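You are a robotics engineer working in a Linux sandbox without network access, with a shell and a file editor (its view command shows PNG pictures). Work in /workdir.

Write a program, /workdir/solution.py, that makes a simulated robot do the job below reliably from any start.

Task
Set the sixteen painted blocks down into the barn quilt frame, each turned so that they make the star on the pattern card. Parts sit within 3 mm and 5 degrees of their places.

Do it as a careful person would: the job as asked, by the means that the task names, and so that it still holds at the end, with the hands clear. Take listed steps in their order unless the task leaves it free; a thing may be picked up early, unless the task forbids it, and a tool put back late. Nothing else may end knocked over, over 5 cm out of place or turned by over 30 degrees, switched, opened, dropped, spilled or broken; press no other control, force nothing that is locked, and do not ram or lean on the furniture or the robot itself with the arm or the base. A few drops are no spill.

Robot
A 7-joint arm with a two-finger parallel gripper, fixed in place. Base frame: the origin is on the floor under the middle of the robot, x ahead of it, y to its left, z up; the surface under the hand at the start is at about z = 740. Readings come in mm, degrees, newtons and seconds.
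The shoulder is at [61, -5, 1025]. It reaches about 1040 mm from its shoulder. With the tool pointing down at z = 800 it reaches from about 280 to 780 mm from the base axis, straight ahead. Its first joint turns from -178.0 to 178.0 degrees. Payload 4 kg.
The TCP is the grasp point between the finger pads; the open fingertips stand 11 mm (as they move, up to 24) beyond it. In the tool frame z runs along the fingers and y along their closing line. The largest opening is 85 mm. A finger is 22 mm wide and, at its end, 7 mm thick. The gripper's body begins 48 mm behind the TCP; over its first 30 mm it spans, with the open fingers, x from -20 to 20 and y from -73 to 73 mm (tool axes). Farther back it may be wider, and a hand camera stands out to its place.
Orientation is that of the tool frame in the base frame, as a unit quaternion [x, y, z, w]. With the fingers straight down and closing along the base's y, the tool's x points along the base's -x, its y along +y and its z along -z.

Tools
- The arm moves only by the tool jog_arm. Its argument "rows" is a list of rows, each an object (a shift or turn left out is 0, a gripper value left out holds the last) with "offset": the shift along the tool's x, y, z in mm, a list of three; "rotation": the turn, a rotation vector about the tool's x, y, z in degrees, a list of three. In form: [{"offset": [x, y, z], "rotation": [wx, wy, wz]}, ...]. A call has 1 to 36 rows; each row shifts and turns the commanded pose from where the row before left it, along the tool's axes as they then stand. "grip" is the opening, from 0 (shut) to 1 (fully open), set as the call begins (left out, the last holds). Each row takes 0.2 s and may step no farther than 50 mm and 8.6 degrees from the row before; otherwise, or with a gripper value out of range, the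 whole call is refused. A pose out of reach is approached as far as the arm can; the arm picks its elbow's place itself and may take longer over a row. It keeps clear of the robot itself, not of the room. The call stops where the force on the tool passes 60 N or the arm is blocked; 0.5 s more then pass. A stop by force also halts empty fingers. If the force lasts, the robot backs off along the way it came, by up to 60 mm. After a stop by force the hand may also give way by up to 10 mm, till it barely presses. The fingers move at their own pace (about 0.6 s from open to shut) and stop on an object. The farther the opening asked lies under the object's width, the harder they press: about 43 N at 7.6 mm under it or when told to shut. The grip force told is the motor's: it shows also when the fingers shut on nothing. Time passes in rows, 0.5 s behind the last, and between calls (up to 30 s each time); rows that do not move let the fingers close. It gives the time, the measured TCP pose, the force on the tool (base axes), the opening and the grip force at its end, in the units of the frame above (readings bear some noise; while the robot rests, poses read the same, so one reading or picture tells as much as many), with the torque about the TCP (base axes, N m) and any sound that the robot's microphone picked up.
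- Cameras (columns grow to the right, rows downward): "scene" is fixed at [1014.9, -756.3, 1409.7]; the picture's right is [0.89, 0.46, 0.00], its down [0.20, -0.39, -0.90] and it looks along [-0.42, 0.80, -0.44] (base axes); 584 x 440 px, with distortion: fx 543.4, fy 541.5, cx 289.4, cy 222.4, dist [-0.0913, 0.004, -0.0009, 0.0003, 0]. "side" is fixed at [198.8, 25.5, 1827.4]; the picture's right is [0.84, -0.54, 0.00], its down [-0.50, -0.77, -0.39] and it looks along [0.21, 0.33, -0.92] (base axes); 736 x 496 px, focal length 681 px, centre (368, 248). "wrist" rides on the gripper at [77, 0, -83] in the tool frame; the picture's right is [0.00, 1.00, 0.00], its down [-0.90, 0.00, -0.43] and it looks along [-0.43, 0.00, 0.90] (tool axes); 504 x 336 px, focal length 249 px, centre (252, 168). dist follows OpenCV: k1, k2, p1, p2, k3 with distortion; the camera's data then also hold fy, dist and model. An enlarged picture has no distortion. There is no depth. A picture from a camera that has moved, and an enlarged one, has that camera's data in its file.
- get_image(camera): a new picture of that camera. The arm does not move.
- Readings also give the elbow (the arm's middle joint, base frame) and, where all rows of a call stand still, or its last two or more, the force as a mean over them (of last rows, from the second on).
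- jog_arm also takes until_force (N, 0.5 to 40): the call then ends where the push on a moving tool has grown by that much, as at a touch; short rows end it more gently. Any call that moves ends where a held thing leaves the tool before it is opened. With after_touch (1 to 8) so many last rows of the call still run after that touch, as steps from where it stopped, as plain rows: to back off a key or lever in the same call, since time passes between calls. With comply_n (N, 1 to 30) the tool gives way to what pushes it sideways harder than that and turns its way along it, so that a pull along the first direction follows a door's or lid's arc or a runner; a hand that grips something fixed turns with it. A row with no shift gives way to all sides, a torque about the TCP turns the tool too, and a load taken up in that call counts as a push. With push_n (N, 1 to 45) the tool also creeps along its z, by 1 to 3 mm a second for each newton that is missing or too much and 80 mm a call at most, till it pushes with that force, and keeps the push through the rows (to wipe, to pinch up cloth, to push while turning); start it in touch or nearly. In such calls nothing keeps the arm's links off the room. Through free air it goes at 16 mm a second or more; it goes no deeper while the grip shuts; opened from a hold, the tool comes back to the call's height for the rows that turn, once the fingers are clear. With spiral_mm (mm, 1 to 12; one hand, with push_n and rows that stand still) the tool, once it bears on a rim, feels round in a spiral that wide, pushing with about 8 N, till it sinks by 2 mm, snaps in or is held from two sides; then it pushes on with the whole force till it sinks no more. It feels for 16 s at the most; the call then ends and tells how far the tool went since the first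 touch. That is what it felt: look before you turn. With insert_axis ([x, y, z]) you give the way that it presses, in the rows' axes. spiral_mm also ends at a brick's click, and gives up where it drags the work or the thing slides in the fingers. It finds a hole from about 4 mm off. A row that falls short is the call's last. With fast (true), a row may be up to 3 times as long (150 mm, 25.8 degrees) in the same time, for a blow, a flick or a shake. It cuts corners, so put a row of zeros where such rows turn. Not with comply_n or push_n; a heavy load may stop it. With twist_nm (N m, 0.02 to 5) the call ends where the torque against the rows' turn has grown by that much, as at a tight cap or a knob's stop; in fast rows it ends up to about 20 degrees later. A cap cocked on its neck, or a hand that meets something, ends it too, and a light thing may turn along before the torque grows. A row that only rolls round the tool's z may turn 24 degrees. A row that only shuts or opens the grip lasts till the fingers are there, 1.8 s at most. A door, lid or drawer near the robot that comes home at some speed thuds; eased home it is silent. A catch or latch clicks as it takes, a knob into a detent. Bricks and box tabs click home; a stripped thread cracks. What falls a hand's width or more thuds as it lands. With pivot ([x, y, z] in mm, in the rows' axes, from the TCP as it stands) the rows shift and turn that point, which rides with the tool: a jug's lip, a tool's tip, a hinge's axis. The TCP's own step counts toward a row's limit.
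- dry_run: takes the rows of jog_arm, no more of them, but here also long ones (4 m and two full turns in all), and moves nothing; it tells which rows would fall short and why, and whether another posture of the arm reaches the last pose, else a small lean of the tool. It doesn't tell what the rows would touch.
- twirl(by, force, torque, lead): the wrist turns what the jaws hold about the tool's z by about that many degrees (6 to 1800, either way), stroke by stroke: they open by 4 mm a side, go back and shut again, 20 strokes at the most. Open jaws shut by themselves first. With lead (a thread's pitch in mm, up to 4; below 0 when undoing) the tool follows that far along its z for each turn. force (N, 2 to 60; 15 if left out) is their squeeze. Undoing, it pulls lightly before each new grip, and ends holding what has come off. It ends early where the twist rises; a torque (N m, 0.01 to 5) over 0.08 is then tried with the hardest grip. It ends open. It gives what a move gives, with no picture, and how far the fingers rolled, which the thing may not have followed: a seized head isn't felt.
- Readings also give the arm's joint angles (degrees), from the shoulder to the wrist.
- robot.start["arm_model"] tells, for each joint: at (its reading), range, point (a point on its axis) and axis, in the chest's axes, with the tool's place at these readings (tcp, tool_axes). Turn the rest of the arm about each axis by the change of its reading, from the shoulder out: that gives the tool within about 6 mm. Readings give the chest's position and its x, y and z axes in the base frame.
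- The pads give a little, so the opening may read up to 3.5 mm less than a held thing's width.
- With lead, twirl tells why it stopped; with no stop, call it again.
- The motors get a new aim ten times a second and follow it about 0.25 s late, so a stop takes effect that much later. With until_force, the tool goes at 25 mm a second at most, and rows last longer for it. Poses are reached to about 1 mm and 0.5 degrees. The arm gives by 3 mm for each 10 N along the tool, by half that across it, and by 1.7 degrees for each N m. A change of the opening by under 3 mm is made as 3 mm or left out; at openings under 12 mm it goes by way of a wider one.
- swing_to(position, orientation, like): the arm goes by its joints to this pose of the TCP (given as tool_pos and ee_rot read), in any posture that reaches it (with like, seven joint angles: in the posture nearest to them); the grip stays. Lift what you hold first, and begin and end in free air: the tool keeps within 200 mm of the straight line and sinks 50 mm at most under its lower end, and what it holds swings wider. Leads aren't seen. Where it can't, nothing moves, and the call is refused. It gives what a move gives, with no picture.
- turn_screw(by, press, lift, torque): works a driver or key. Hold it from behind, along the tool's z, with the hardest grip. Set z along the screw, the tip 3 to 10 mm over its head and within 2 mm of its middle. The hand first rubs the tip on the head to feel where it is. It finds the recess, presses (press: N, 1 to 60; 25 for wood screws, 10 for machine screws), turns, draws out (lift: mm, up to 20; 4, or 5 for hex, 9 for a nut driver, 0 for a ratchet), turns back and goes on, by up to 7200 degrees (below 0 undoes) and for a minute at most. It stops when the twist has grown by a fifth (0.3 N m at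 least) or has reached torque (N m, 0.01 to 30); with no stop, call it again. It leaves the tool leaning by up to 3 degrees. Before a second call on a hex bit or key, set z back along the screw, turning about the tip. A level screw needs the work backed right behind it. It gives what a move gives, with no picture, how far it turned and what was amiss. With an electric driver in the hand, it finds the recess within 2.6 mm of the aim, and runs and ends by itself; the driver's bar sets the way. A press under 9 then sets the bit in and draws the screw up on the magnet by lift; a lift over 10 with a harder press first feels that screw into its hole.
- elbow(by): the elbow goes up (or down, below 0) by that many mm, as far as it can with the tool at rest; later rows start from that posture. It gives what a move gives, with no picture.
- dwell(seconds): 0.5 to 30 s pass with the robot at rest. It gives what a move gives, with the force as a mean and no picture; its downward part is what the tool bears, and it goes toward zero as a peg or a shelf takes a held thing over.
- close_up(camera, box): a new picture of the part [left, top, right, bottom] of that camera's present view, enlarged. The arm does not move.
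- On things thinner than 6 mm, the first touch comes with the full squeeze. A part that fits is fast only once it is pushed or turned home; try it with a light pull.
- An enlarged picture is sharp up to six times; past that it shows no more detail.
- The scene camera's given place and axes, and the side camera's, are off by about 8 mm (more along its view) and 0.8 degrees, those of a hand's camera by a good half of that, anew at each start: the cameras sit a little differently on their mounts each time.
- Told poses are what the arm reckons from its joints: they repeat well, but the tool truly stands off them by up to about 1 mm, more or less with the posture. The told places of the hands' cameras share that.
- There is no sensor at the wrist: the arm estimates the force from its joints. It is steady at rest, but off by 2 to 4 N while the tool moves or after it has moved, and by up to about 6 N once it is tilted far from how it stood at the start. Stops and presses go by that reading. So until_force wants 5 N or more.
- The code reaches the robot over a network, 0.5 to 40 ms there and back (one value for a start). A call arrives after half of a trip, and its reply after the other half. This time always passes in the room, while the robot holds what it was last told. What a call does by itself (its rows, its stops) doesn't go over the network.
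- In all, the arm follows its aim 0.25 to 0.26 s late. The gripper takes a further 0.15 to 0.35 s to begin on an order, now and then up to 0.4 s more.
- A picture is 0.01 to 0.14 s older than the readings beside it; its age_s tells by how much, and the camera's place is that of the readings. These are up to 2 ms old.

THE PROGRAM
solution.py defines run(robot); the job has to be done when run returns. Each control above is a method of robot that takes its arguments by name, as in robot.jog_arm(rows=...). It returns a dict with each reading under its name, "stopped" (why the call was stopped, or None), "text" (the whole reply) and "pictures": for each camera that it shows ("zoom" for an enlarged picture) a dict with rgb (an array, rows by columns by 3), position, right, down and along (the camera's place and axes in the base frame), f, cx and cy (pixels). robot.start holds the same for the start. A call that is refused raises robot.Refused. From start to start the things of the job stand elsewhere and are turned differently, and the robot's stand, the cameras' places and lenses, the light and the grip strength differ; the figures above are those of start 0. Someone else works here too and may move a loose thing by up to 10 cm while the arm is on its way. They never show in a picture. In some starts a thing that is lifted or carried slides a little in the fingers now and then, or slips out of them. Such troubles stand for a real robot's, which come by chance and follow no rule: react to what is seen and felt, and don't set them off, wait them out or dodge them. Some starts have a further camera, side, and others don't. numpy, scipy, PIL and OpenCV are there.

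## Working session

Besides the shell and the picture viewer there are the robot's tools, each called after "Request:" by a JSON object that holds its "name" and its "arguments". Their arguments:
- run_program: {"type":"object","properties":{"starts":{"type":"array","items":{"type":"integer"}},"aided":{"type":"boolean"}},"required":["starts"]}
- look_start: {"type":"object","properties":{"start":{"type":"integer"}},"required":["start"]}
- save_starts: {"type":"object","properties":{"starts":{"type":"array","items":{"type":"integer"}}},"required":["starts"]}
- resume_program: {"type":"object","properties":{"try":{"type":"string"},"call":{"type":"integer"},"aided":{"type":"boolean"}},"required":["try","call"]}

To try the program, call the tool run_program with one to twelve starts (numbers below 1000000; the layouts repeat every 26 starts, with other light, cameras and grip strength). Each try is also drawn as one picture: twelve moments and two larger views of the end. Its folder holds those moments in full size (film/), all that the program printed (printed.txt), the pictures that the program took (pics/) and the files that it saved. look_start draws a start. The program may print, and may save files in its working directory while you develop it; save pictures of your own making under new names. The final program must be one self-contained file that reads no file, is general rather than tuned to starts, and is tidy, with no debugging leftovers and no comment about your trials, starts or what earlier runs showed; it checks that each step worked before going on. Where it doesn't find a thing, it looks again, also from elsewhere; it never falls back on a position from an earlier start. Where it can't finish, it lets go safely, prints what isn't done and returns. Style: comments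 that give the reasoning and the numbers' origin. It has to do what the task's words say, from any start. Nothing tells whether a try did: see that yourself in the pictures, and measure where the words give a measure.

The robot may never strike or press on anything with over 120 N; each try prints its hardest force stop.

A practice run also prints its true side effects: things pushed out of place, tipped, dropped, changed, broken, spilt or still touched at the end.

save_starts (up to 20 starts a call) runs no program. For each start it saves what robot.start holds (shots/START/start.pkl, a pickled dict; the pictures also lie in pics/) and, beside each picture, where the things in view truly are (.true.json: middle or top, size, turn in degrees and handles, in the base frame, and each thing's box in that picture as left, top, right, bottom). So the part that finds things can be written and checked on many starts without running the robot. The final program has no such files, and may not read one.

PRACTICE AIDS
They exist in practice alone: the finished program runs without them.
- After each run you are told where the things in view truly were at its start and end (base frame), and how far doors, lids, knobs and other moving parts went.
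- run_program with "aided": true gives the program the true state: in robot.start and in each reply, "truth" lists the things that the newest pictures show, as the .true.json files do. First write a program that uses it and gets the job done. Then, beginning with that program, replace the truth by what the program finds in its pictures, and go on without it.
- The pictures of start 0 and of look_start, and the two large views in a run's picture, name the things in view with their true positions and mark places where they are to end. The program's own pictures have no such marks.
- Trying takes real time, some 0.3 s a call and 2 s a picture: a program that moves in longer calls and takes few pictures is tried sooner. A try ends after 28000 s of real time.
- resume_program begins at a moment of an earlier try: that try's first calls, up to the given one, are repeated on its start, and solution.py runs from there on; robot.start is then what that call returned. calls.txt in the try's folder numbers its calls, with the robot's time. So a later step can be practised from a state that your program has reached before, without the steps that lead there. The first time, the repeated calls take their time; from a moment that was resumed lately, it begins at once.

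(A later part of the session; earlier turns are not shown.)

```bash
cd /workdir && cat src/d_plan.py
```

```text
# ---------------------------------------------------------------------------------------------------------- planning

# The card's board from the middle of its print (the title is on the left), and the plate that it stands on behind.
CARD_X, CARD_Y = (-150.0, 150.0), (-150.0, 275.0)
CARD_PLATE = 150.0
CARD_MARGIN = 8.0                           # its place is read to about 3 mm across the view and twice that along it
SEAT_H = BLOCK_HALF[2] - POCKET_DEPTH       # a seated block's middle over the lattice
TRAVEL_Z = TABLE_Z + LATTICE_H + SEAT_H + BLOCK_HALF[2] + 14    # loads pass low, just clear of the seated blocks
LOOK_BACK = 70.0                            # from here a block about to be gripped shows whole, past the fingers
MOUNT = Place(np.array([(0, 1, 0), (-0.9026, 0, -0.4305), (-0.4305, 0, 0.9026)]).T, (77, 0, -83))   # the camera's
LEANS = np.arange(-30, 61, 2)               # beyond these the camera or the hand's back comes down to the table


def hand_spheres(opening):
    """Spheres (x, y, z, radius; tool axes) that fill the hand, from its given sizes and its outline in pictures."""
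    half, tip = opening / 2, fingertip(opening)
    pads = lattice_points((-7.5, -2.5, 2.5, 7.5), (-half - 3.5, half + 3.5), (tip - 3.5, tip - 11, tip - 19))
    parts = [(pads, 3.5),
             (lattice_points((0,), (-half - 6.5, half + 6.5), (tip - 14, tip - 24, tip - 34)), 6.5),    # their backs
             (lattice_points((0,), (-half - 12, half + 12), (tip - 56,)), 22),                          # links
             (lattice_points((0,), (-52, -20, 20, 52), (-70, -95)), 24),                                # body
             ([(-42, 0, -104), (-42, 0, -125)], 16),                                                    # its back
             ([(80, 0, -88)], 22),                                                                      # camera
             ([(60, -30, -150), (60, 30, -150)], 28),                                                   # its bracket
             (lattice_points((0,), (0,), (-130, -175, -220, -265, -310)), 50)]                          # wrist
    return np.vstack([np.c_[centres, np.full(len(centres), radius)] for centres, radius in parts])


BLOCK_SPHERES = np.c_[lattice_points((-18, 0, 18), (-18, 0, 18), (-5, 5)), np.full(18, 6.5)]


def spheres_at(place, spheres):
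    return np.c_[place(spheres[:, :3]), spheres[:, 3]]


def clearance(spheres, boxes):
    """The least gap from the spheres to the table and to boxes, each given as its place and half sizes."""
    least = np.min(spheres[:, 2] - spheres[:, 3]) - TABLE_Z
    for place, half in boxes:
        outside = np.abs(place.local(spheres[:, :3])) - half
        distance = np.linalg.norm(np.maximum(outside, 0), axis=1) + np.minimum(outside.max(1), 0)
        least = min(least, np.min(distance - spheres[:, 3]))
    return float(least)


def beyond(sides, points):
    """How far points lie outside a convex outline, as seen from above."""
    return (points[:, :2] @ sides[:, :2].T + sides[:, 2]).max(1)


def grip_on(side, lean, below, up):
    """The tool in a block's axes: pinching over its middle, the pads' lowest corner `below` mm under that middle."""
    tool = tool_at((0, 0, 0), side, lean)
    pads = tool(lattice_points((-11, 11), (0,), (fingertip(BLOCK_WIDTH),)))
    pinch = pads.mean(0) - 6 * tool.R[:, 2]
    return tool.shifted(up * (np.max((pinch - pads) @ up) - below) - pinch)


def pocket_grips(block):
    """Grips that can go into a pocket: the fingertips stay over the lattice, and slim enough between neighbours."""
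    if block.tilt > 35:
        return []
    return [grip_on(side, lean, lean ** 2 / 200, UP) for side in range(0, 360, 90) for lean in (0, 6, -6, 12, -12, 18)]


def moving_grips(block):
    """Deeper grips at any lean, each after its cost, for a block that is only to be set down again.

    One that lies flat may also be taken askew, or 13 mm nearer its end, which gains reach and room beside the card.
    """
    up = block.R[2]
    if abs(up[2]) < 0.98:
        return [(1.0 * (below < 0), grip_on(side, lean, below, up))
                for side, lean, below in itertools.product(range(0, 360, 90), range(-180, 180, 6), (7, -2))]
    return [(abs(wrap(side, 90)) / 3 + short / 4,
             grip_on(side, lean + 180 * (up[2] < 0), 7, up).shifted(-short * np.sign(up[2]) * heading(side)))
            for side, lean, short in itertools.product(range(0, 360, 5), LEANS[::3], (0, 13))
            if abs(wrap(side, 90)) <= 30]


def set_down(grip):
    """The lean at which a block so held is best set on the table, after the cost of what is then left to do.

    A block of 46 by 22 mm falls on its face from any tilt under 64 degrees; it is let go at 40 at most. The hand's
    leans span 90 degrees, so one that lies face down is first stood on its edge, and laid face up with another grip.
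    """
    ups = np.stack([np.sin(np.radians(LEANS)), 0 * LEANS, -np.cos(np.radians(LEANS))])      # in the tool's axes
    hand = hand_spheres(BLOCK_WIDTH)
    clear = (hand[:, :3] @ ups - hand[:, 3:]).min(0) > (grip.local(BLOCK_CORNERS) @ ups).min(0) + 1.5
    tilt = np.degrees(np.arccos(np.clip(grip.R[2] @ ups, -1, 1)))
    for turns_left, (rest, slack) in enumerate(((0, 40), (90, 10), (180, 40))):
        off = np.where(clear, np.abs(tilt - rest), np.inf)
        if off.min() <= slack:
            return 25 * turns_left + (off.min() / 15) ** 2, LEANS[off.argmin()]
    return np.inf, None


def backed_off(tool, by=LOOK_BACK):
    return tool.shifted(-by * tool.R[:, 2])


def lifted(tool, block):
    """The tool raised so that the block in it is at travelling height, or at least off what it lay on."""
    return tool.shifted(UP * max(TRAVEL_Z - underside(block), 14))


# direct: the block goes straight into a pocket. Costs only rank choices: 1 is as bad as 6 degrees of lean.
Grasp = namedtuple("Grasp", "cost grip opening direct")
PARKING_COST = 12.0


class Scene:
    """What is known to stand where, and the choice of grips, places and ways among it."""

    def __init__(self, arm):
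        self.arm = arm
        self.frame = self.card = None
        self.pattern = {}           # cell: the block that belongs there, in the frame's axes
        self.seated = set()         # cells seen to hold their block
        self.loose = []             # the other blocks that have been seen
        self.setbacks = []          # tool poses at which a pick came to nothing
        self.table_corners = self.table_sides = self.room_sides = None

    def outline_table(self):
        """Nothing shows the walls, so only the space over the things on the table, and towards the robot, is trusted."""
        foot = self.card(lattice_points(CARD_X[:1], CARD_Y, (0,)))
        frame = self.frame(lattice_points(*[(-FRAME_HALF, FRAME_HALF)] * 2, (0,)))
        known = np.vstack([foot, frame, *(block.place.p for block in self.loose)])[:, :2]
        table = ConvexHull(known)
        self.table_corners, self.table_sides = known[table.vertices], table.equations
        self.room_sides = ConvexHull(np.vstack([known, self.arm.shoulder[:2]])).equations

    def target(self, cell):
        return self.frame * self.pattern[cell].place

    def open_cells(self):
        return [cell for cell in CELLS if cell not in self.seated]

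    def blocks(self):
        return [Block(self.pattern[cell].paint, self.target(cell)) for cell in self.seated] + self.loose

    def missing(self):
        """The paints of which fewer blocks are known than the pattern takes."""
        return list(Counter(b.paint for b in self.pattern.values()) - Counter(b.paint for b in self.blocks()))

    def neighbours(self, place):
        """The places of the blocks near enough to hide one that is there."""
        return [b.place for b in self.blocks() if 18 < np.linalg.norm(b.place.p - place.p) < 130]

    def over_frame(self, points, margin=0.0):
        return np.abs(self.frame.local(points)[..., :2]).max(-1) < FRAME_HALF + margin

    def card_boxes(self):
        middle, width = np.mean(CARD_Y), np.ptp(CARD_Y) / 2
        plate = Place.level(self.card((CARD_X[0], middle, 0)), self.card.yaw) * Place.level((CARD_PLATE / 2, 0, 0), 0)
        return [(Place(self.card.R, self.card((0, middle, 0))), np.array([CARD_X[1], width, 2]) + CARD_MARGIN),
                (plate, np.array([CARD_PLATE / 2, width, 4]) + CARD_MARGIN)]

    def boxes(self, but=None, near=None):
        """The obstacles; of the blocks, only those that a hand at `near` can touch."""
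        frame = (self.frame.shifted(-LATTICE_H / 2 * UP), np.array([FRAME_HALF, FRAME_HALF, LATTICE_H / 2]))
        blocks = [b.place for b in self.blocks() if b is not but and (near is None or apart(b.place.p, near) < 250)]
        return self.card_boxes() + [frame] + [(place, BLOCK_HALF) for place in blocks]

    def strain(self, tool):
        """The cost of a pose: it grows towards the stops of the last joint and of the elbow, and is endless past them."""
        roll, stretch = abs(self.arm.roll(tool)), self.arm.stretch(tool)
        if roll > 165 or not self.arm.reaches(tool):
            return np.inf
        return (roll / 100) ** 3 + max(0, stretch - 705) / 8 + max(0, 280 - stretch) / 10

    def overhang(self, spheres):
        """How far the hand stands out past the trusted space. Things stand 70 mm or more from walls; 50 are used."""
        return max(0.0, np.max(beyond(self.room_sides, spheres) + spheres[:, 3]) - 50)

    def assess(self, block, grip, direct):
        """A grasp with the widest opening that has room on the way in and out, or None."""
        tool = block.place * grip
        lean, top = 180 - tool.tilt, lifted(tool, block.place)
        if lean > LEANS[-1] + 1 or abs(tool.R[2, 1]) > 0.6:     # the closing line at most 37 degrees off level
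            return None
        cost = max(self.strain(stop) for stop in (tool, backed_off(tool), top))
        if cost == np.inf:
            return None
        cost += lean / 6 + 4 * sum(max(tool.gap(tried)) < 10 for tried in self.setbacks)
        boxes = self.boxes(block, block.place.p)
        width = 2 * BLOCK_HALF @ np.abs(grip.R[:, 1])
        # The narrowest opening is for the 14 mm between seated blocks, where the fingers' backs may brush them.
        for play, worry, needed in ((16, 0, 1.5), (10, 1, 1.5), (4, 4, -1.5)):
            hand = hand_spheres(width + play)
            stops = [backed_off(tool, back) for back in (0, 20, 45, LOOK_BACK)] + [top]
            swept = np.vstack([spheres_at(stop, hand) for stop in stops])
            room = clearance(swept, boxes)
            if room > needed:
                cost += worry + max(0, 4 - room) / 2 + (self.overhang(swept) / 7) ** 2
                return Grasp(cost, grip, width + play, direct)
        return None

    def best_grasp(self, block):
        """The grasp that is cheapest together with where the block then goes, or None."""
        best = Grasp(np.inf, None, None, None)
        for grasp in filter(None, (self.assess(block, grip, True) for grip in pocket_grips(block.place))):
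            if grasp.cost < best.cost:
                cost = grasp.cost + self.best_cell(block, grasp.grip)[0]
                best = grasp._replace(cost=cost) if cost < best.cost else best
        if best.cost > PARKING_COST:
            grasps = [grasp._replace(cost=grasp.cost + cost + PARKING_COST + set_down(grip)[0])
                      for cost, grip in moving_grips(block.place) if (grasp := self.assess(block, grip, False))]
            for grasp in sorted(grasps, key=lambda grasp: grasp.cost)[:8]:
                if grasp.cost < best.cost and self.parking_place(block, grasp.grip):
                    return grasp
        return best if best.grip else None

    def placing_cost(self, place, grip, but=None):
        tool = place * grip
        stops = (tool, lifted(tool, place), backed_off(tool))
        cost = max(self.strain(stop) for stop in stops)
        if cost == np.inf:
            return cost
        swept = np.vstack([spheres_at(stop, hand_spheres(BLOCK_WIDTH)) for stop in stops])
        if self.overhang(swept) > 12 or clearance(swept, self.boxes(but, place.p)) < 0:
            return np.inf
        return cost

    def best_cell(self, block, grip):
        """The cost and the cell of the easiest pocket for a block so held; no loose block may lie over it."""
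        def vacant(place):
            return all(clearance(spheres_at(other.place, BLOCK_SPHERES), [(place, BLOCK_HALF + (3, 3, 50))]) > -1
                       for other in self.loose if other is not block and apart(other.place.p, place.p) < 70)

        cells = [cell for cell in self.open_cells() if self.pattern[cell].paint == block.paint]
        return min([(self.placing_cost(self.target(cell), grip, block), cell) for cell in cells
                    if vacant(self.target(cell))], default=(np.inf, None))

    def parking_place(self, block, grip):
        """A place for a block so held: on known table, in easy reach, with room for open fingers all round it."""
        lean = set_down(grip)[1]
        if lean is None:
            return None
        spots = level_grid(self.frame.p, 500, TABLE_Z, 20).reshape(-1, 3)
        good = (beyond(self.table_sides, spots) < 0) & ~self.over_frame(spots, 55)
        for place, half in self.card_boxes():
            good &= (np.abs(place.local(spots)) - half).max(1) > 70
        for other in self.blocks():
            good &= (other is block) | (np.linalg.norm((spots - other.place.p)[:, :2], axis=1) > 85)
        radius = np.linalg.norm((spots - self.arm.shoulder)[:, :2], axis=1)
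        costs = 3 * np.maximum(abs(radius - 530) - 110, 0) + np.linalg.norm(spots - block.place.p, axis=1)
        for spot in spots[good][np.argsort(costs[good])][:100]:
            for roll in (0, 30, -30, 60, -60, 100, -100, 140, -140):
                place = Place(tool_at(spot, self.arm.azimuth(spot) + roll, lean).R @ grip.R.T, spot)
                place = place.shifted((TABLE_Z - underside(place)) * UP)
                if self.placing_cost(place, grip, block) < np.inf:
                    return place
        return None

    def lookouts(self, point):
        """Up to three easy poses that show a point on the table from 240 mm, from sides as different as can be."""
        options, chosen = [], []
        for roll, lean in itertools.product((0, 50, -50, 100, -100, 150, -150), range(-12, 61, 12)):
            tool = backed_off(tool_at(at_height(point, TABLE_Z + 30), self.arm.azimuth(point) + roll, lean), 150)
            hand = spheres_at(tool, hand_spheres(85))
            cost = self.strain(tool) + (lean + 12) / 10 + self.overhang(hand)
            if cost < 25 and clearance(hand, self.boxes(near=point)) > 15:
                options.append((cost, tool))
        while options and len(chosen) < 3:
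            merits = [min((apart(tool(MOUNT.p), other(MOUNT.p)) for other in chosen), default=0) - 10 * cost
                      for cost, tool in options]
            chosen.append(options.pop(int(np.argmax(merits)))[1])
        return chosen

    def route(self, goal, opening, held=None):
        """Poses to pass through to the goal, itself the last: straight if that is free, else by ever wider detours."""
        spheres = hand_spheres(opening)
        if held is not None:
            spheres = np.vstack([spheres, spheres_at(held, BLOCK_SPHERES)])
        boxes = self.boxes()

        def margins(tools):
            swept = np.vstack([spheres_at(tool, spheres) for tool in tools])
            stretch = np.array([self.arm.stretch(tool) for tool in tools])
            return np.array([np.min(swept[:, 2] - swept[:, 3]) - TRAVEL_Z + 6, clearance(swept, boxes) - 5,
                             -self.overhang(swept), stretch.min() - REACH[0], REACH[1] - stretch.max()])

        allowed = np.minimum(margins([self.arm.tool, goal]), 0) - 3     # no way can be better than its two ends

        def free(goals):
            return np.all(margins([to_place(q) for q in self.arm.path(goals, 20)]) > allowed)

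        if free([goal]):
            return [goal]
        a, b = self.arm.aim, to_coordinates(goal, self.arm.azimuth(goal.p))
        chance = np.random.default_rng(0)
        for spread in np.linspace(20, 260, 400):
            vias = []
            for share in np.sort(chance.random(1 if spread < 120 else 2)):
                q = a + (b - a) * share
                q[:3] += spread * chance.uniform((-1, -1, 0), (1, 1, 0.7))
                q[3:] = (a + (b - a) * np.clip(share + chance.normal(0, 0.3), 0, 1))[3:]
                vias.append(to_place(q))
            if all(self.strain(via) < np.inf for via in vias) and free(vias + [goal]):
                return vias + [goal]
        return None
```

```bash
cd /workdir && cat src/b_vision.py; cat tmp/lib.py; cat tmp/sum.py; cat tmp/odd.sh
```

```text
# ---------------------------------------------------------------------------------------------------------- pictures

def paint_share(rgb, paint):
    """0..1: how surely a colour is that paint. Ratios, so that light and shade don't matter.

    Wood is reddish too, but its green lies well above its blue, which the red paint's doesn't. The offsets are what
    grey, wood and cream reach with noise; 0.14 beyond them is below what the paints reach in shade.
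    """
    r, g, b = np.moveaxis(rgb, -1, 0)
    if paint == "red":
        lead = (r - g - 1.2 * np.abs(g - b)) / (r + 25) - 0.08
    elif paint == "green":
        lead = 1.5 * (g - np.maximum(r, b)) / (g + 25) - 0.04
    else:
        lead = (b - np.maximum(r, g)) / (b + 25) - 0.04
    return np.clip(lead / 0.14, 0, 1)


def whiteness(rgb):
    """About 0.8 for white and cream, under 0.5 for wood and paint."""
    return (rgb.min(-1) + 1) / (rgb.max(-1) + 20)


def sample(image, uv):
    """An image's values between its pixels; 0 outside."""
    values = cv2.remap(image, np.asarray(uv, np.float32).reshape(len(uv), -1, 2), None, cv2.INTER_LINEAR)
    return values.reshape(uv.shape[:-1] + image.shape[2:])


def halved(mask):
    """A mask at half its resolution, with soft edges."""
    return cv2.resize(mask.astype(np.float32), None, fx=0.5, fy=0.5, interpolation=cv2.INTER_AREA)


class View:
    """A picture with its camera. `open` is 0 where the fingers or the card hide the table."""

    def __init__(self, picture, gains=1.0):
        self.rgb = (picture["rgb"] * np.asarray(gains)).astype(np.float32)
        self.camera = Place(np.array([picture[k] for k in ("right", "down", "along")]).T, picture["position"])
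        self.focal = np.array([picture["f"], picture.get("fy", picture["f"])])
        self.centre = np.array([picture["cx"], picture["cy"]]) - 0.5    # array indices count from a pixel's middle
        self.dist = picture.get("dist")
        self.open = np.ones(self.rgb.shape[:2], np.float32)
        self.tool = None

    def attach(self, tool, mount, opening):
        """For a wrist picture: use the calibrated mount, and blank the fingers (boxes that cover their outline)."""
        self.tool, self.camera = tool, tool * mount
        half, tip = opening / 2, fingertip(opening)
        for s in (1, -1):
            pad = lattice_points((-11.5, 11.5), (s * half, s * (half + 8)), (tip + 0.5, tip - 38))
            back = lattice_points((-8, 8), (s * (half + 8), s * (half + 13.5)), (tip - 6, tip - 44))
            inner_link = np.vstack([lattice_points((-20, 20), (s * half, s * (half + 13.5)), (tip - 38, tip - 46)),
                                    lattice_points((-20, 20), (s * 5, s * 20), (-68,))])
            outer_link = np.vstack([lattice_points((-14, 14), (s * (half + 8), s * (half + 31)), (tip - 46,)),
                                    lattice_points((-14, 14), (s * 30, s * 75), (-62,))])
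            for part in (pad, back, inner_link, outer_link):
                self.fill(self.open, tool(part), 0.0)
        return self

    def project(self, points, camera=None):
        c = (camera or self.camera).local(points)
        xy = c[..., :2] / np.maximum(c[..., 2:], 1e-3)
        if self.dist is not None:
            k1, k2, p1, p2, k3 = self.dist
            x, y = np.moveaxis(xy, -1, 0)
            r2 = np.minimum(x * x + y * y, 1.5)     # far outside the picture the polynomial would fold back into it
            k = 1 + k1 * r2 + k2 * r2 ** 2 + k3 * r2 ** 3
            xy = np.stack([x * k + 2 * p1 * x * y + p2 * (r2 + 2 * x * x),
                           y * k + p1 * (r2 + 2 * y * y) + 2 * p2 * x * y], -1)
        return np.clip(xy * self.focal + self.centre, -1e4, 1e4)

    def fill(self, image, points, value):
        """Paint the outline of a convex body into an image of the picture's size."""
        ahead = points[self.camera.local(points)[:, 2] > 1]
        if len(ahead):
            cv2.fillConvexPoly(image, cv2.convexHull(np.round(self.project(ahead)).astype(np.int32)), value)

    def read(self, uv):
        """The colours at picture points, and whether they are in open view."""
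        return sample(self.rgb, uv), sample(self.open, uv) > 0.99

    def colours(self, points):
        return self.read(self.project(points))

    def hidden(self, points, blocks, margin=1.0):
        """Whether the line of sight to each point runs through one of these blocks."""
        result, half = np.zeros(len(points), bool), BLOCK_HALF + margin
        for block in blocks:
            eye = block.local(self.camera.p)
            ray = block.local(points) - eye
            ray = np.where(np.abs(ray) < 1e-9, 1e-9, ray)
            t0, t1 = (-half - eye) / ray, (half - eye) / ray
            enter, leave = np.minimum(t0, t1).max(-1), np.maximum(t0, t1).min(-1)
            result |= (enter < leave) & (enter < 1) & (leave > 0)
        return result


def find_edges(view, points, along, inward, member, reach):
    """Search across a model's edges, up to `reach` pixels, for where the colours that `member` accepts end.

    Gives which points found an edge, where that is (to a fraction of a pixel), and the edge's normal in the picture.
    """
    uv = view.project(points)
    tangent = view.project(points + 0.1 * along) - uv
    tangent /= np.linalg.norm(tangent, axis=1, keepdims=True) + 1e-12
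    normal = tangent[:, ::-1] * (1, -1)
    normal *= -np.sign(np.sum((view.project(points + 0.1 * inward) - uv) * normal, 1, keepdims=True))
    t = np.arange(-reach - 2, reach + 2.1, 0.5)
    line = uv[:, None] + t[:, None] * normal[:, None]
    rgb, seen = view.read(line[:, :, None] + np.arange(-1, 2)[:, None] * tangent[:, None, None])
    rgb, seen = rgb.mean(2), seen.all(2)
    # Green weighs most, as it is the sharpest channel. The colour test looks 1.5 pixels to each side, past the blur.
    slope = np.linalg.norm((rgb[:, 2:] - rgb[:, :-2]) * (0.6, 1.0, 0.4), axis=-1)
    inside = member(rgb)
    drop = np.clip(inside[:, 1:-7] - inside[:, 7:-1], 0, 1) * (seen[:, 1:-7] & seen[:, 7:-1])
    strength = slope[:, 3:-3] * drop
    rows, k = np.arange(len(uv)), strength.argmax(1)
    good = (strength[rows, k] > 5) & (drop[rows, k] > 0.35)     # 5 grey levels a pixel is above the grain
    near = k[:, None] + 3 + np.arange(-3, 4)
    weight = slope[rows[:, None], near]
    weight = np.maximum(weight - 0.5 * weight.max(1, keepdims=True), 0) + 1e-9
    shift = (weight * t[near + 1]).sum(1) / weight.sum(1)
    return good, uv + shift[:, None] * normal, normal


def misfit(view, place, matches, camera=None):
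    points, uv, normal = matches
    return np.sum((view.project(place(points), camera) - uv) * normal, 1)


# share: the part of the edges in open view that lie within a pixel of the model. Shaded and pale edges go unfound,
# so a right fit has 0.5 to 0.9 and a wrong one under 0.35.
Fit = namedtuple("Fit", "place matches share")


def fit_place(view, start, edges, sigma, reaches, axes=np.eye(3)):
    """Fit a model's edges to the picture, in rounds of shrinking reach. sigma: how far `start` may be off."""
    delta, sigma = np.zeros(6), np.array(sigma, float)
    for reach in reaches:
        place = start.nudged(delta, axes)
        found, expected = [], 0
        for points, along, inward, member in edges(place):
            if len(points):
                good, uv, normal = find_edges(view, place(points), along @ place.R.T, inward @ place.R.T, member, reach)
                found.append((points[good], uv[good], normal[good]))
                expected += view.colours(place(points))[1].sum()
        matches = [np.concatenate(part) for part in zip(*found)]
        if not matches or len(matches[0]) < 12:
            return Fit(start, None, 0.0)

        def residuals(d):
            # Cauchy's loss, so that a few foreign edges don't pull.
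            r = misfit(view, start.nudged(d, axes), matches) / max(0.4, reach / 4)
            return np.concatenate([0.6 * np.sign(r) * np.sqrt(np.log1p(r ** 2)), d / sigma])

        delta = least_squares(residuals, delta, method="lm", max_nfev=120).x
    place = start.nudged(delta, axes)
    error = np.abs(misfit(view, place, matches))
    return Fit(place, [m[error < 1] for m in matches], np.sum(np.exp(-(error / 0.9) ** 2)) / max(expected, 1))


# --------------------------------------------------------------------------------------------------------- the frame

def lattice_edges():
    """Points on the frame's border and the pockets' rims, each with its edge's direction and the way onto the white."""
    edges = []
    for side in range(4):
        out, along = heading(90 * side), heading(90 * side + 90)
        edges += [(FRAME_HALF * out + s * along, along, -out) for s in np.linspace(-130, 130, 40)]
        edges += [(cell_centre(cell) + POCKET / 2 * out + s * along, along, out)
                  for cell in CELLS for s in np.linspace(-19, 19, 6)]
    return [np.array(part) for part in zip(*edges)]


LATTICE = lattice_edges()


def fit_frame(view, start, sigma, reaches, seated=(), hiding=()):
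    """Fit the frame, with the blocks seated in it (in its axes) and others (in the base frame) that may hide it."""
    def white(rgb):
        return np.clip((whiteness(rgb) - 0.45) / 0.3, 0, 1) * np.clip((rgb[..., 1] - 18) / 22, 0, 1)

    def edges(frame):
        # Only edges whose wall faces away from the camera are crisp; at the others white meets shaded white.
        points, along, inward = LATTICE
        keep = np.sum((frame.local(view.camera.p) - points) * inward, 1) > 0
        keep &= ~view.hidden(frame(points + inward), [frame * block.place for block in seated] + list(hiding), 0.3)
        # The rim of a filled pocket lies in deep shade, so its block's diagonal stands in for it.
        for paint, place in seated:
            keep &= np.abs(points - place.p)[:, :2].max(1) > PITCH / 2
            line = place([(s, -s, BLOCK_HALF[2]) for s in np.linspace(-15, 15, 6)])
            line = line[~view.hidden(frame(line), hiding)]
            across, to_paint = (np.tile(place.R @ v, (len(line), 1)) for v in ((1, -1, 0), (-1, -1, 0)))
            yield line, across, to_paint, lambda rgb: paint_share(rgb, paint)
        yield points[keep], along[keep], inward[keep], white

    return fit_place(view, start, edges, sigma, reaches)


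def spot_frame(views, centre, radius, empty=True):
    """Correlate the lattice with the pictures as laid on its plane. Gives the score (0.4 up is real) and the place.

    Of a frame that isn't empty, only the border is used.
    """
    step = 4.0
    grid = level_grid(centre, radius, TABLE_Z + LATTICE_H, step)
    whites = [np.where(seen, whiteness(rgb), 0.45).astype(np.float32)
              for rgb, seen in (view.colours(grid) for view in views)]
    fine = level_grid((0, 0), 221, 0, step / 2)     # holds the frame and a 17 mm strip of table at any turn
    best = (-np.inf, None)
    for yaw in range(0, 90, 3):
        u, v = np.abs(np.moveaxis(fine @ turn([0, 0, yaw]), -1, 0)[:2])
        edge = np.maximum(u, v)
        pocket = (edge < 2 * PITCH) & (np.maximum(abs(u % PITCH - PITCH / 2), abs(v % PITCH - PITCH / 2)) < POCKET / 2)
        window = (edge < FRAME_HALF + 17) & (empty | (edge > 2 * PITCH))
        lattice, window = halved((edge < FRAME_HALF) & ~pocket & window), halved(window)
        n = window.sum()
        template = lattice - window * lattice.sum() / n
        for white in whites:
            spread = cv2.filter2D(white ** 2, -1, window) - cv2.filter2D(white, -1, window) ** 2 / n
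            spread = np.maximum(spread, 0) + 0.003 * n      # keeps plain surfaces from scoring by their grain
            score = cv2.filter2D(white, -1, template) / np.sqrt((template ** 2).sum() * spread)
            k = np.unravel_index(score.argmax(), score.shape)
            if score[k] > best[0]:
                best = (float(score[k]), Place.level(grid[k], yaw))
    return best


def fit_mount(sightings, mount, frame):
    """Find the camera's seat on the hand and the frame's place that fit all views. Also gives the worst mean misfit."""
    def unpack(d):
        return mount.nudged(d[:6]), frame.nudged(np.array([*d[6:9], 0, 0, d[9]]))

    def residuals(d):
        # Each view counts alike, as its errors are mostly the arm's. The mount is off by some 5 mm and 0.5 degrees.
        m, f = unpack(d)
        pixels = [misfit(view, f, matches, view.tool * m) / np.sqrt(len(matches[0])) * 6 for view, matches in sightings]
        return np.concatenate(pixels + [d[:6] / (6, 6, 6, 0.7, 0.7, 0.7)])

    mount, frame = unpack(least_squares(residuals, np.zeros(10), method="lm").x)
    worst = max(np.abs(misfit(view, frame, matches, view.tool * mount)).mean() for view, matches in sightings)
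    return mount, frame, worst


# -------------------------------------------------------------------------------------------------------- the blocks

FLAT = BLOCK_HALF[0] - CHAMFER
LIGHT_HALF = np.array([(1, -1, 0), (1, 1, 0), (-1, 1, 0)]) * FLAT + BLOCK_HALF[2] * UP
# Spots for telling the halves' colours, 3 mm or more inside their edges.
LIGHT_SPOTS = np.array([p for p in lattice_points(*[np.linspace(-18, 18, 9)] * 2, BLOCK_HALF[2:]) if p[0] + p[1] > 4])
DARK_SPOTS = LIGHT_SPOTS * (-1, -1, 1)
SPOT_STEP = 2.5


def outline_points(corners):
    """Points along a polygon's sides, clear of its blurred corners, each with its side's direction."""
    points, along = [], []
    for a, b in zip(corners, np.roll(corners, -1, 0)):
        length = np.linalg.norm(b - a)
        for s in np.arange(4.0, length - 3.5, 2.5):
            points.append(a + (b - a) * s / length)
            along.append((b - a) / length)
    return np.array(points), np.array(along)


def fit_block(view, start, paint, sigma, reaches, others=(), axes=np.eye(3), lowest=-np.inf):
    """Fit a block by its outline and its light triangle, leaving out what is behind others or under `lowest`."""
    def edges(block):
        hull = cv2.convexHull(view.project(block(BLOCK_CORNERS)).astype(np.float32), returnPoints=False)[:, 0]
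        shapes = [(BLOCK_CORNERS[hull], lambda c: paint_share(c, paint))]
        rgb, seen = view.colours(block(LIGHT_SPOTS))
        eye = block.local(view.camera.p) - BLOCK_HALF[2] * UP
        if seen.any() and eye[2] > 0.15 * np.linalg.norm(eye):
            light = np.median(rgb[seen], 0)
            tolerance = (np.linalg.norm(light) + 1) / 2.2
            shapes.append((LIGHT_HALF, lambda c: np.clip(1.15 - np.linalg.norm(c - light, axis=-1) / tolerance, 0, 1)))
        for corners, member in shapes:
            points, along = outline_points(corners)
            keep = (block(points)[:, 2] > lowest) & ~view.hidden(block(points), others)
            yield points[keep], along[keep], corners.mean(0) - points[keep], member

    return fit_place(view, start, edges, sigma, reaches, axes)


def face_score(view, block, paint, others=()):
    """0..1: how well the top at that place shows one half in the paint and the other evenly cream or yellow."""
    halves = []
    for spots in (DARK_SPOTS, LIGHT_SPOTS):
        rgb, seen = view.colours(block(spots))
        seen &= ~view.hidden(block(spots), others)
        if seen.mean() < 0.7:
            return 0.0
        halves.append(rgb[seen])
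    dark, light = halves
    level = np.median(light[:, 1])
    if level < 1.15 * np.median(dark[:, 1]):
        return 0.0
    good = (np.abs(light[:, 1] - level) < 0.25 * level) & (paint_share(light, paint) < 0.3)
    good &= (whiteness(light) < 0.62) == (paint == "blue")
    return float(min((paint_share(dark, paint) > 0.2).mean(), good.mean()))


def spot_blocks(view, grid):
    """Rough places of face-up blocks whose tops lie in the grid: a painted triangle next to a bright unpainted one."""
    rgb, seen = view.colours(grid)
    fine = level_grid((0, 0), 33.2, 0, SPOT_STEP / 2)       # holds a top at any turn
    bright = np.log(rgb[..., 1] + 10) * seen
    yaws = np.arange(0, 360, 10)
    halves = []
    for yaw in yaws:
        u, v = np.moveaxis(fine @ turn([0, 0, yaw]), -1, 0)[:2]
        half = halved((np.maximum(abs(u), abs(v)) < FLAT) & (u + v > 0))
        halves.append(half / half.sum())
    glow = np.array([cv2.filter2D(bright, -1, half) for half in halves])
    spotted = []
    for paint in PAINTS:
        share = paint_share(rgb, paint) * seen
        cover = np.array([cv2.filter2D(share, -1, half) for half in halves])
        opposite = np.roll(cover, len(yaws) // 2, 0)
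        score = np.where((opposite > 0.45) & (cover < 0.3), 0.7 * (opposite - cover) + glow, 0)
        best = score.max(0)
        for k in zip(*np.nonzero((best == ndimage.maximum_filter(best, 9)) & (best > 4.5))):
            place = Place.level(grid[k] - BLOCK_HALF[2] * UP, yaws[score[:, k[0], k[1]].argmax()])
            spotted.append((best[k], Block(paint, place)))
    return [block for _, block in sorted(spotted, key=lambda s: -s[0])]


def skin_patches():
    """Patches of about 7.5 mm square all over a block: middles, normals, and how much of each is light."""
    patches = []
    for axis, sign in itertools.product(range(3), (1, -1)):
        ticks = [(np.arange(n) + 0.5) / n * 2 * half - half for n, half in zip((6, 6, 3), BLOCK_HALF)]
        ticks[axis] = [sign * BLOCK_HALF[axis]]
        patches += [(p, sign * np.eye(3)[axis], np.heaviside(round(p[0] + p[1]), 0.5) * (p[2] == BLOCK_HALF[2]))
                    for p in lattice_points(*ticks)]
    return [np.array(part) for part in zip(*patches)]


SKIN = skin_patches()
PATCH_AREA = 7.5 ** 2
# The eight turns that leave a block's shape as it is and only move its light triangle.
SAME_SHAPE = Rotation.from_euler("xz", list(itertools.product((0, 180), (0, 90, 180, 270))), degrees=True)


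def stray_paint(view, paint, known):
    """Per pixel, what a further block would explain (+1) or contradict (-1), with its paint and with its light half."""
    expected = np.zeros_like(view.open)
    for block in sorted(known, key=lambda block: -np.linalg.norm(block.place.p - view.camera.p)):
        view.fill(expected, block.place(1.08 * BLOCK_CORNERS), float(block.paint == paint))     # 2 mm to spare
        if block.place.local(view.camera.p)[2] > BLOCK_HALF[2]:
            view.fill(expected, block.place(LIGHT_SPOTS), 0.0)
    seen = (2 * paint_share(view.rgb, paint) - 1) * view.open
    return np.dstack([seen * (1 - expected), -seen * expected]).astype(np.float32)


def stray_spots(view, stray, grid):
    """Points of a 5 mm grid where stray paint makes a blob of a block's size: dense over 25 mm, sparse over 125 mm."""
    share = np.maximum(sample(stray, view.project(grid))[..., 0], 0)
    core, around = cv2.blur(share, (5, 5)), cv2.blur(share, (25, 25))
    labels, count = ndimage.label((core > 0.4) & (around < 0.3))
    return [grid[labels == k + 1].mean(0) for k in range(count)]


def fit_tumbled(views, strays, centre, radius):
    """The place, at any tilt, where a block best explains the stray paint of all views; also the mm2 explained.

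    Random places round the likeliest point are bred from their best for a dozen rounds, with ever smaller changes.
    """
    grid = np.vstack([level_grid(centre, radius, TABLE_Z + h, 5) for h in (11, 23, 35, 47)])
    heat = sum(sample(cv2.GaussianBlur(stray[..., 0], (0, 0), 8), view.project(grid))
               for view, stray in zip(views, strays))
    seed = grid[np.unravel_index(heat.argmax(), heat.shape)]
    strays = [cv2.GaussianBlur(stray, (0, 0), 2.5) for stray in strays]     # bridges the gaps between the patches
    middles, normals, light = SKIN
    chance = np.random.default_rng(0)
    turns, centres = Rotation.from_quat(chance.normal(size=(4000, 4))), chance.normal(seed, 6, (4000, 3))
    for spread in np.geomspace(14, 0.7, 12):
        R = turns.as_matrix()
        centres[:, 2] = np.maximum(centres[:, 2], TABLE_Z + np.abs(R[:, 2]) @ BLOCK_HALF)
        points, facing = middles @ R.transpose(0, 2, 1) + centres[:, None], normals @ R.transpose(0, 2, 1)
        gain = 0
        for view, stray in zip(views, strays):
            eye = view.camera.p - points
            size = np.maximum((facing * eye).sum(-1), 0) / np.linalg.norm(eye, axis=-1) ** 3
            worth = (sample(stray, view.project(points)) * np.c_[1 - light, light]).sum(-1)
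            gain += (size * worth).sum(1) * PATCH_AREA * np.sum((view.camera.p - seed) ** 2) / len(views)
        order = np.argsort(-gain)
        best = Place(R[order[0]], centres[order[0]]), float(gain[order[0]])
        parents = chance.choice(order[:40], 1000)
        swaps = SAME_SHAPE[chance.integers(8, size=1000) * (chance.random(1000) < 0.3)]
        turns = Rotation.from_rotvec(chance.normal(0, spread, (1000, 3)), degrees=True) * turns[parents] * swaps
        centres = chance.normal(centres[parents], spread / 3)
    return best
import pickle,json,time,sys,glob
for _f in ('a_base','b_vision','c_card','d_plan','e_job'): exec(open(f'src/{_f}.py').read())
np.set_printoptions(precision=2,suppress=True,linewidth=200)
from rect import truth
def draw(view,k=2,mask=True): 
    im=np.clip(view.rgb,0,255).astype(np.uint8).copy()
    if mask: im[view.open<.5]=im[view.open<.5]//2+(40,0,40)
    return cv2.resize(im,None,fx=k,fy=k,interpolation=cv2.INTER_CUBIC)
def dots(im,uv,col,k=2):
    for u in uv: cv2.circle(im,tuple(np.round(((u+.5)*k-.5)*8).astype(int)),8,col,-1,cv2.LINE_AA,3)
def poly(im,uv,col,k=2): cv2.polylines(im,[np.round(((uv+.5)*k-.5)*8).astype(np.int32)],True,col,1,cv2.LINE_AA,3)
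def load(run):
    S=pickle.load(open(glob.glob(f'runs/{run}*/shots.pkl')[0],'rb')); M=Place(*S[-1]['mount']); g=S[-1]['gains']; V=[]
    for s in S:
        v=View(s['pic'],g).attach(Place(s['R'],s['p']),M,s['opening']); v.frame=s['frame'] and Place(*s['frame']); v.card=s['card'] and Place(*s['card'])
        v.held=s['held'] and Block(s['held'][0],Place(*s['held'][1:])); v.blocks=[Place(*b[:2]) for b in s['blocks']]; v.paints=[b[2] if len(b)>2 else 'red' for b in s['blocks']]; v.truth=s['truth']; V.append(v)
    return V
def sheet(ims,n=2,name='tmp/a.png'):
    ims=list(ims)+[np.zeros_like(ims[0])]*(-len(ims)%n)
    cv2.imwrite(name,np.vstack([np.hstack(ims[k:k+n]) for k in range(0,len(ims),n)])[...,::-1])
PAT=dict(zip(CELLS,[('green',180),('red',270),('red',0),('green',90),('red',90),('blue',270),('blue',180),('red',180),('red',0),('blue',0),('blue',90),('red',270),('green',270),('red',180),('red',90),('green',0)]))
class FakeRobot:
    start=pickle.load(open('shots/0/start.pkl','rb'))
def job_for(v):
    j=Job(FakeRobot()); sc=j.scene; sc.frame=v.frame; sc.card=v.card
    for c,(p,y) in PAT.items(): sc.pattern[c]=Block(p,Place.level(cell_centre(c)+SEAT_H*UP,y))
    for b,pp in zip(v.blocks,v.paints):
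        cs=[c for c in CELLS if max(sc.target(c).gap(b))<.01]
        if cs: sc.seated.add(cs[0])
        else: sc.loose.append(Block(pp,b))
    sc.outline_table()
    return j
import sys,glob,re,numpy as np
for run in sys.argv[1:]:
  for d in sorted(glob.glob(f'runs/{run}_*')):
    L=open(d+'/dev.txt').read().split('\n'); c=lambda p: sum(bool(re.search(p,l)) for l in L)
    F=[np.linalg.norm([float(x) for x in re.search(r'F\[(.*?)\]',l).group(1).split()]) for l in L if re.search(r' F\[',l)]
    fm=[l.split()[-1] for l in L if 'fit_mount' in l]
    print(d[5:],'pick',c('> pick'),'pickF',c('pick +-> False'),'ins',c('> insert'),'insF',c('insert +-> False'),'looks',c('see_held'),'spiral',c('feel_down'),'tumb',c('> note_tumbled'),'search',c('> search'),'park',c('> park'),'rec',c('> recover'),'insp',c('> inspect'),'chk',c('> check_frame'),'follow',c('> follow'),'left',c('left the tool'),'mvF',c('move.*-> False'),'via',c(r'route \['),'noroute',c('route None'),'swing',c('swing')-8,'Fmax %.0f'%max(F),'cal',fm,open(d+'/printed.txt').read().strip()[-120:])
#!/bin/bash
# the unusual lines of a trace
grep -v "^  move.*True\|shot\|track_frame.*-> P\|see_held.*-> P\|  grip\|True  *\(cpu.*\)\?$\|swing\|620\]\|-> None  *\(cpu.*\)\?$\|spot_frame\|follow_frame\|fit_mount\|calibrate\|> survey" runs/$1*/dev.txt | sed -E 's/ j\[[^]]*\]//; s/; the commanded pose.*//' | cut -c1-${2:-170} | grep -v "^> insert\|note_blocks.*, 40\] -> \[[a-z]\|note_blocks.*, 140\] -> \[[a-z]\|^> pick.*751\. *\] y[-0-9.]* t0.0), G.* d1"
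```

```bash
cd /workdir && for d in runs/011_start*; do echo $d; grep -B3 "feel_down" $d/dev.txt | grep -v "^--" | sed -E 's/ j\[[^]]*\]//; s/; the commanded pose.*//' | grep -A1 "move" | grep -v "^--" | awk '/feel_down/{print prev; print} {prev=$0}' | cut -c1-260; done | head -70
```

```text
runs/011_start1
  move [P([629.5 358.6 786.7] y42.8 t0.3)] -> False t79 err[ 0.2 -0.3  5.8] F[-3.8 -1.2  7.2] w46.1   
  feel_down [] -> None t81 err F[0.4 0.1 1.6] w46.1 stopped in row 1: it sank and bears again, or is held from two sides
  move [P([506.9 490.  787.5] y42.9 t0.5)] -> False t229 err[-0.   0.7  5.3] F[-2.8 -1.8  6.6] w46.1   
  feel_down [] -> None t232 err F[ 2.3 -0.4  1. ] w46.1 stopped in row 1: it sank and bears again, or is held from two sides
  move [P([497.3 318.  788.4] y43.1 t18.6)] -> False t331 err[ 0.4 -0.5  5.5] F[-2.4 -3.4 10.9] w46.1   
  feel_down [] -> None t348 err F[4.5 9.1 5.3] w46.1  t: 347.8 | tool_pos: [495.2, 314.0, 788.2] | ee_rot: [0.92, 0.353, 0.16, -0.054] | ft_force: [4.5, 9.1, 5.3] | mean force: [1.2, -0.1, 7.03] | wrist_torque: [0.2, 0.09, -0.08] | gripper_width: 46.1 | grip_f
runs/011_start2
  move [P([535.3 414.5 790.3] y51.8 t1.9)] -> False t214 err[0.4 0.9 5.8] F[ 0.1 -1.7  9.5] w45.9   
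  feel_down [] -> None t225 err F[0.8 0.  1.5] w46.2 stopped in row 1: it sank and bears again, or is held from two sides
  move [P([572.9 463.5 787.9] y51.6 t1.3)] -> False t268 err[-0.1  0.1  5.1] F[-2.2 -3.1  7.7] w45.9   
  feel_down [] -> None t270 err F[ 0.6 -0.1  1.8] w45.9 stopped in row 1: it sank and bears again, or is held from two sides
  move [P([455.4 404.2 788.6] y-38.1 t12.0)] -> True t324 err[0.2 0.1 3.7] F[-0.2 -1.8  9.2] w45.9   
  feel_down [] -> None t341 err F[1.4 2.2 7.4] w46.2  t: 340.6 | tool_pos: [453.0, 402.2, 791.5] | ee_rot: [0.945, -0.312, -0.087, -0.042] | ft_force: [1.4, 2.2, 7.4] | mean force: [1.29, -0.46, 8.09] | wrist_torque: [-0.25, 0.26, -0.62] | gripper_width: 46.2 
runs/011_start3
  move [P([554.5 371.5 787.2] y45.1 t0.6)] -> False t102 err[ 0.3 -0.2  5.5] F[-0.8 -1.8  9.4] w46.0   
  feel_down [] -> None t105 err F[ 1.4  0.2 -0.6] w46.0 stopped in row 1: it sank and bears again, or is held from two sides
  move [P([471.  287.7 787.3] y45.0 t0.5)] -> False t276 err[-0.9  0.5  5.7] F[-3.  -4.5 12.6] w46.0   
  feel_down [] -> None t278 err F[1.7 1.  0.9] w46.0 stopped in row 1: it sank and bears again, or is held from two sides
runs/011_start8
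  move [P([412.5 346.6 787.5] y46.3 t0.8)] -> False t94 err[0.4 1.1 6.3] F[-4.6 -3.5 13.9] w45.8   
  feel_down [] -> None t98 err F[-0.3  1.4  0.8] w45.8 stopped in row 1: it sank and bears again, or is held from two sides
  move [P([496.5 433.1 787.2] y46.5 t1.0)] -> False t154 err[-0.4  0.9  6. ] F[-2.1 -0.6  8.4] w45.8   
  feel_down [] -> None t157 err F[-1.5  0.4  1.4] w45.8 stopped in row 1: it sank and bears again, or is held from two sides
  move [P([539.9 394.7 787.9] y46.7 t0.2)] -> False t175 err[ 0.1 -0.7  5.6] F[-2.9 -3.7  8.8] w45.8   
  feel_down [] -> None t178 err F[-1.  -1.4  0.7] w45.8 stopped in row 1: it sank and bears again, or is held from two sides
  move [P([535.2 478.7 787.2] y46.6 t0.3)] -> False t199 err[ 0.3 -0.3  6. ] F[-3.1 -3.4 11.4] w45.8   
  feel_down [] -> None t201 err F[-1.8 -0.4  0.5] w45.8 stopped in row 1: it sank and bears again, or is held from two sides
  move [P([452.  473.5 785.6] y46.2 t0.4)] -> False t218 err[0.2 0.  7.8] F[-2.2 -1.4 11.8] w45.8   
  feel_down [] -> None t222 err F[-0.2 -0.1  3. ] w45.8 stopped in row 1: it sank and bears again, or is held from two sides
  move [P([539.1 308.5 787.5] y46.5 t0.7)] -> False t238 err[ 0.7 -0.4  6. ] F[-5.3 -4.9 10. ] w45.8   
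  feel_down [] -> None t245 err F[-0.6 -3.   4.7] w45.8  t: 244.9 | tool_pos: [540.8, 300.6, 794.3] | ee_rot: [0.929, 0.371, 0.0, -0.001] | ft_force: [-0.6, -3.0, 4.7] | mean force: [-2.22, -2.97, 7.59] | wrist_torque: [0.09, -0.07, 0.17] | gripper_width: 45.8
```

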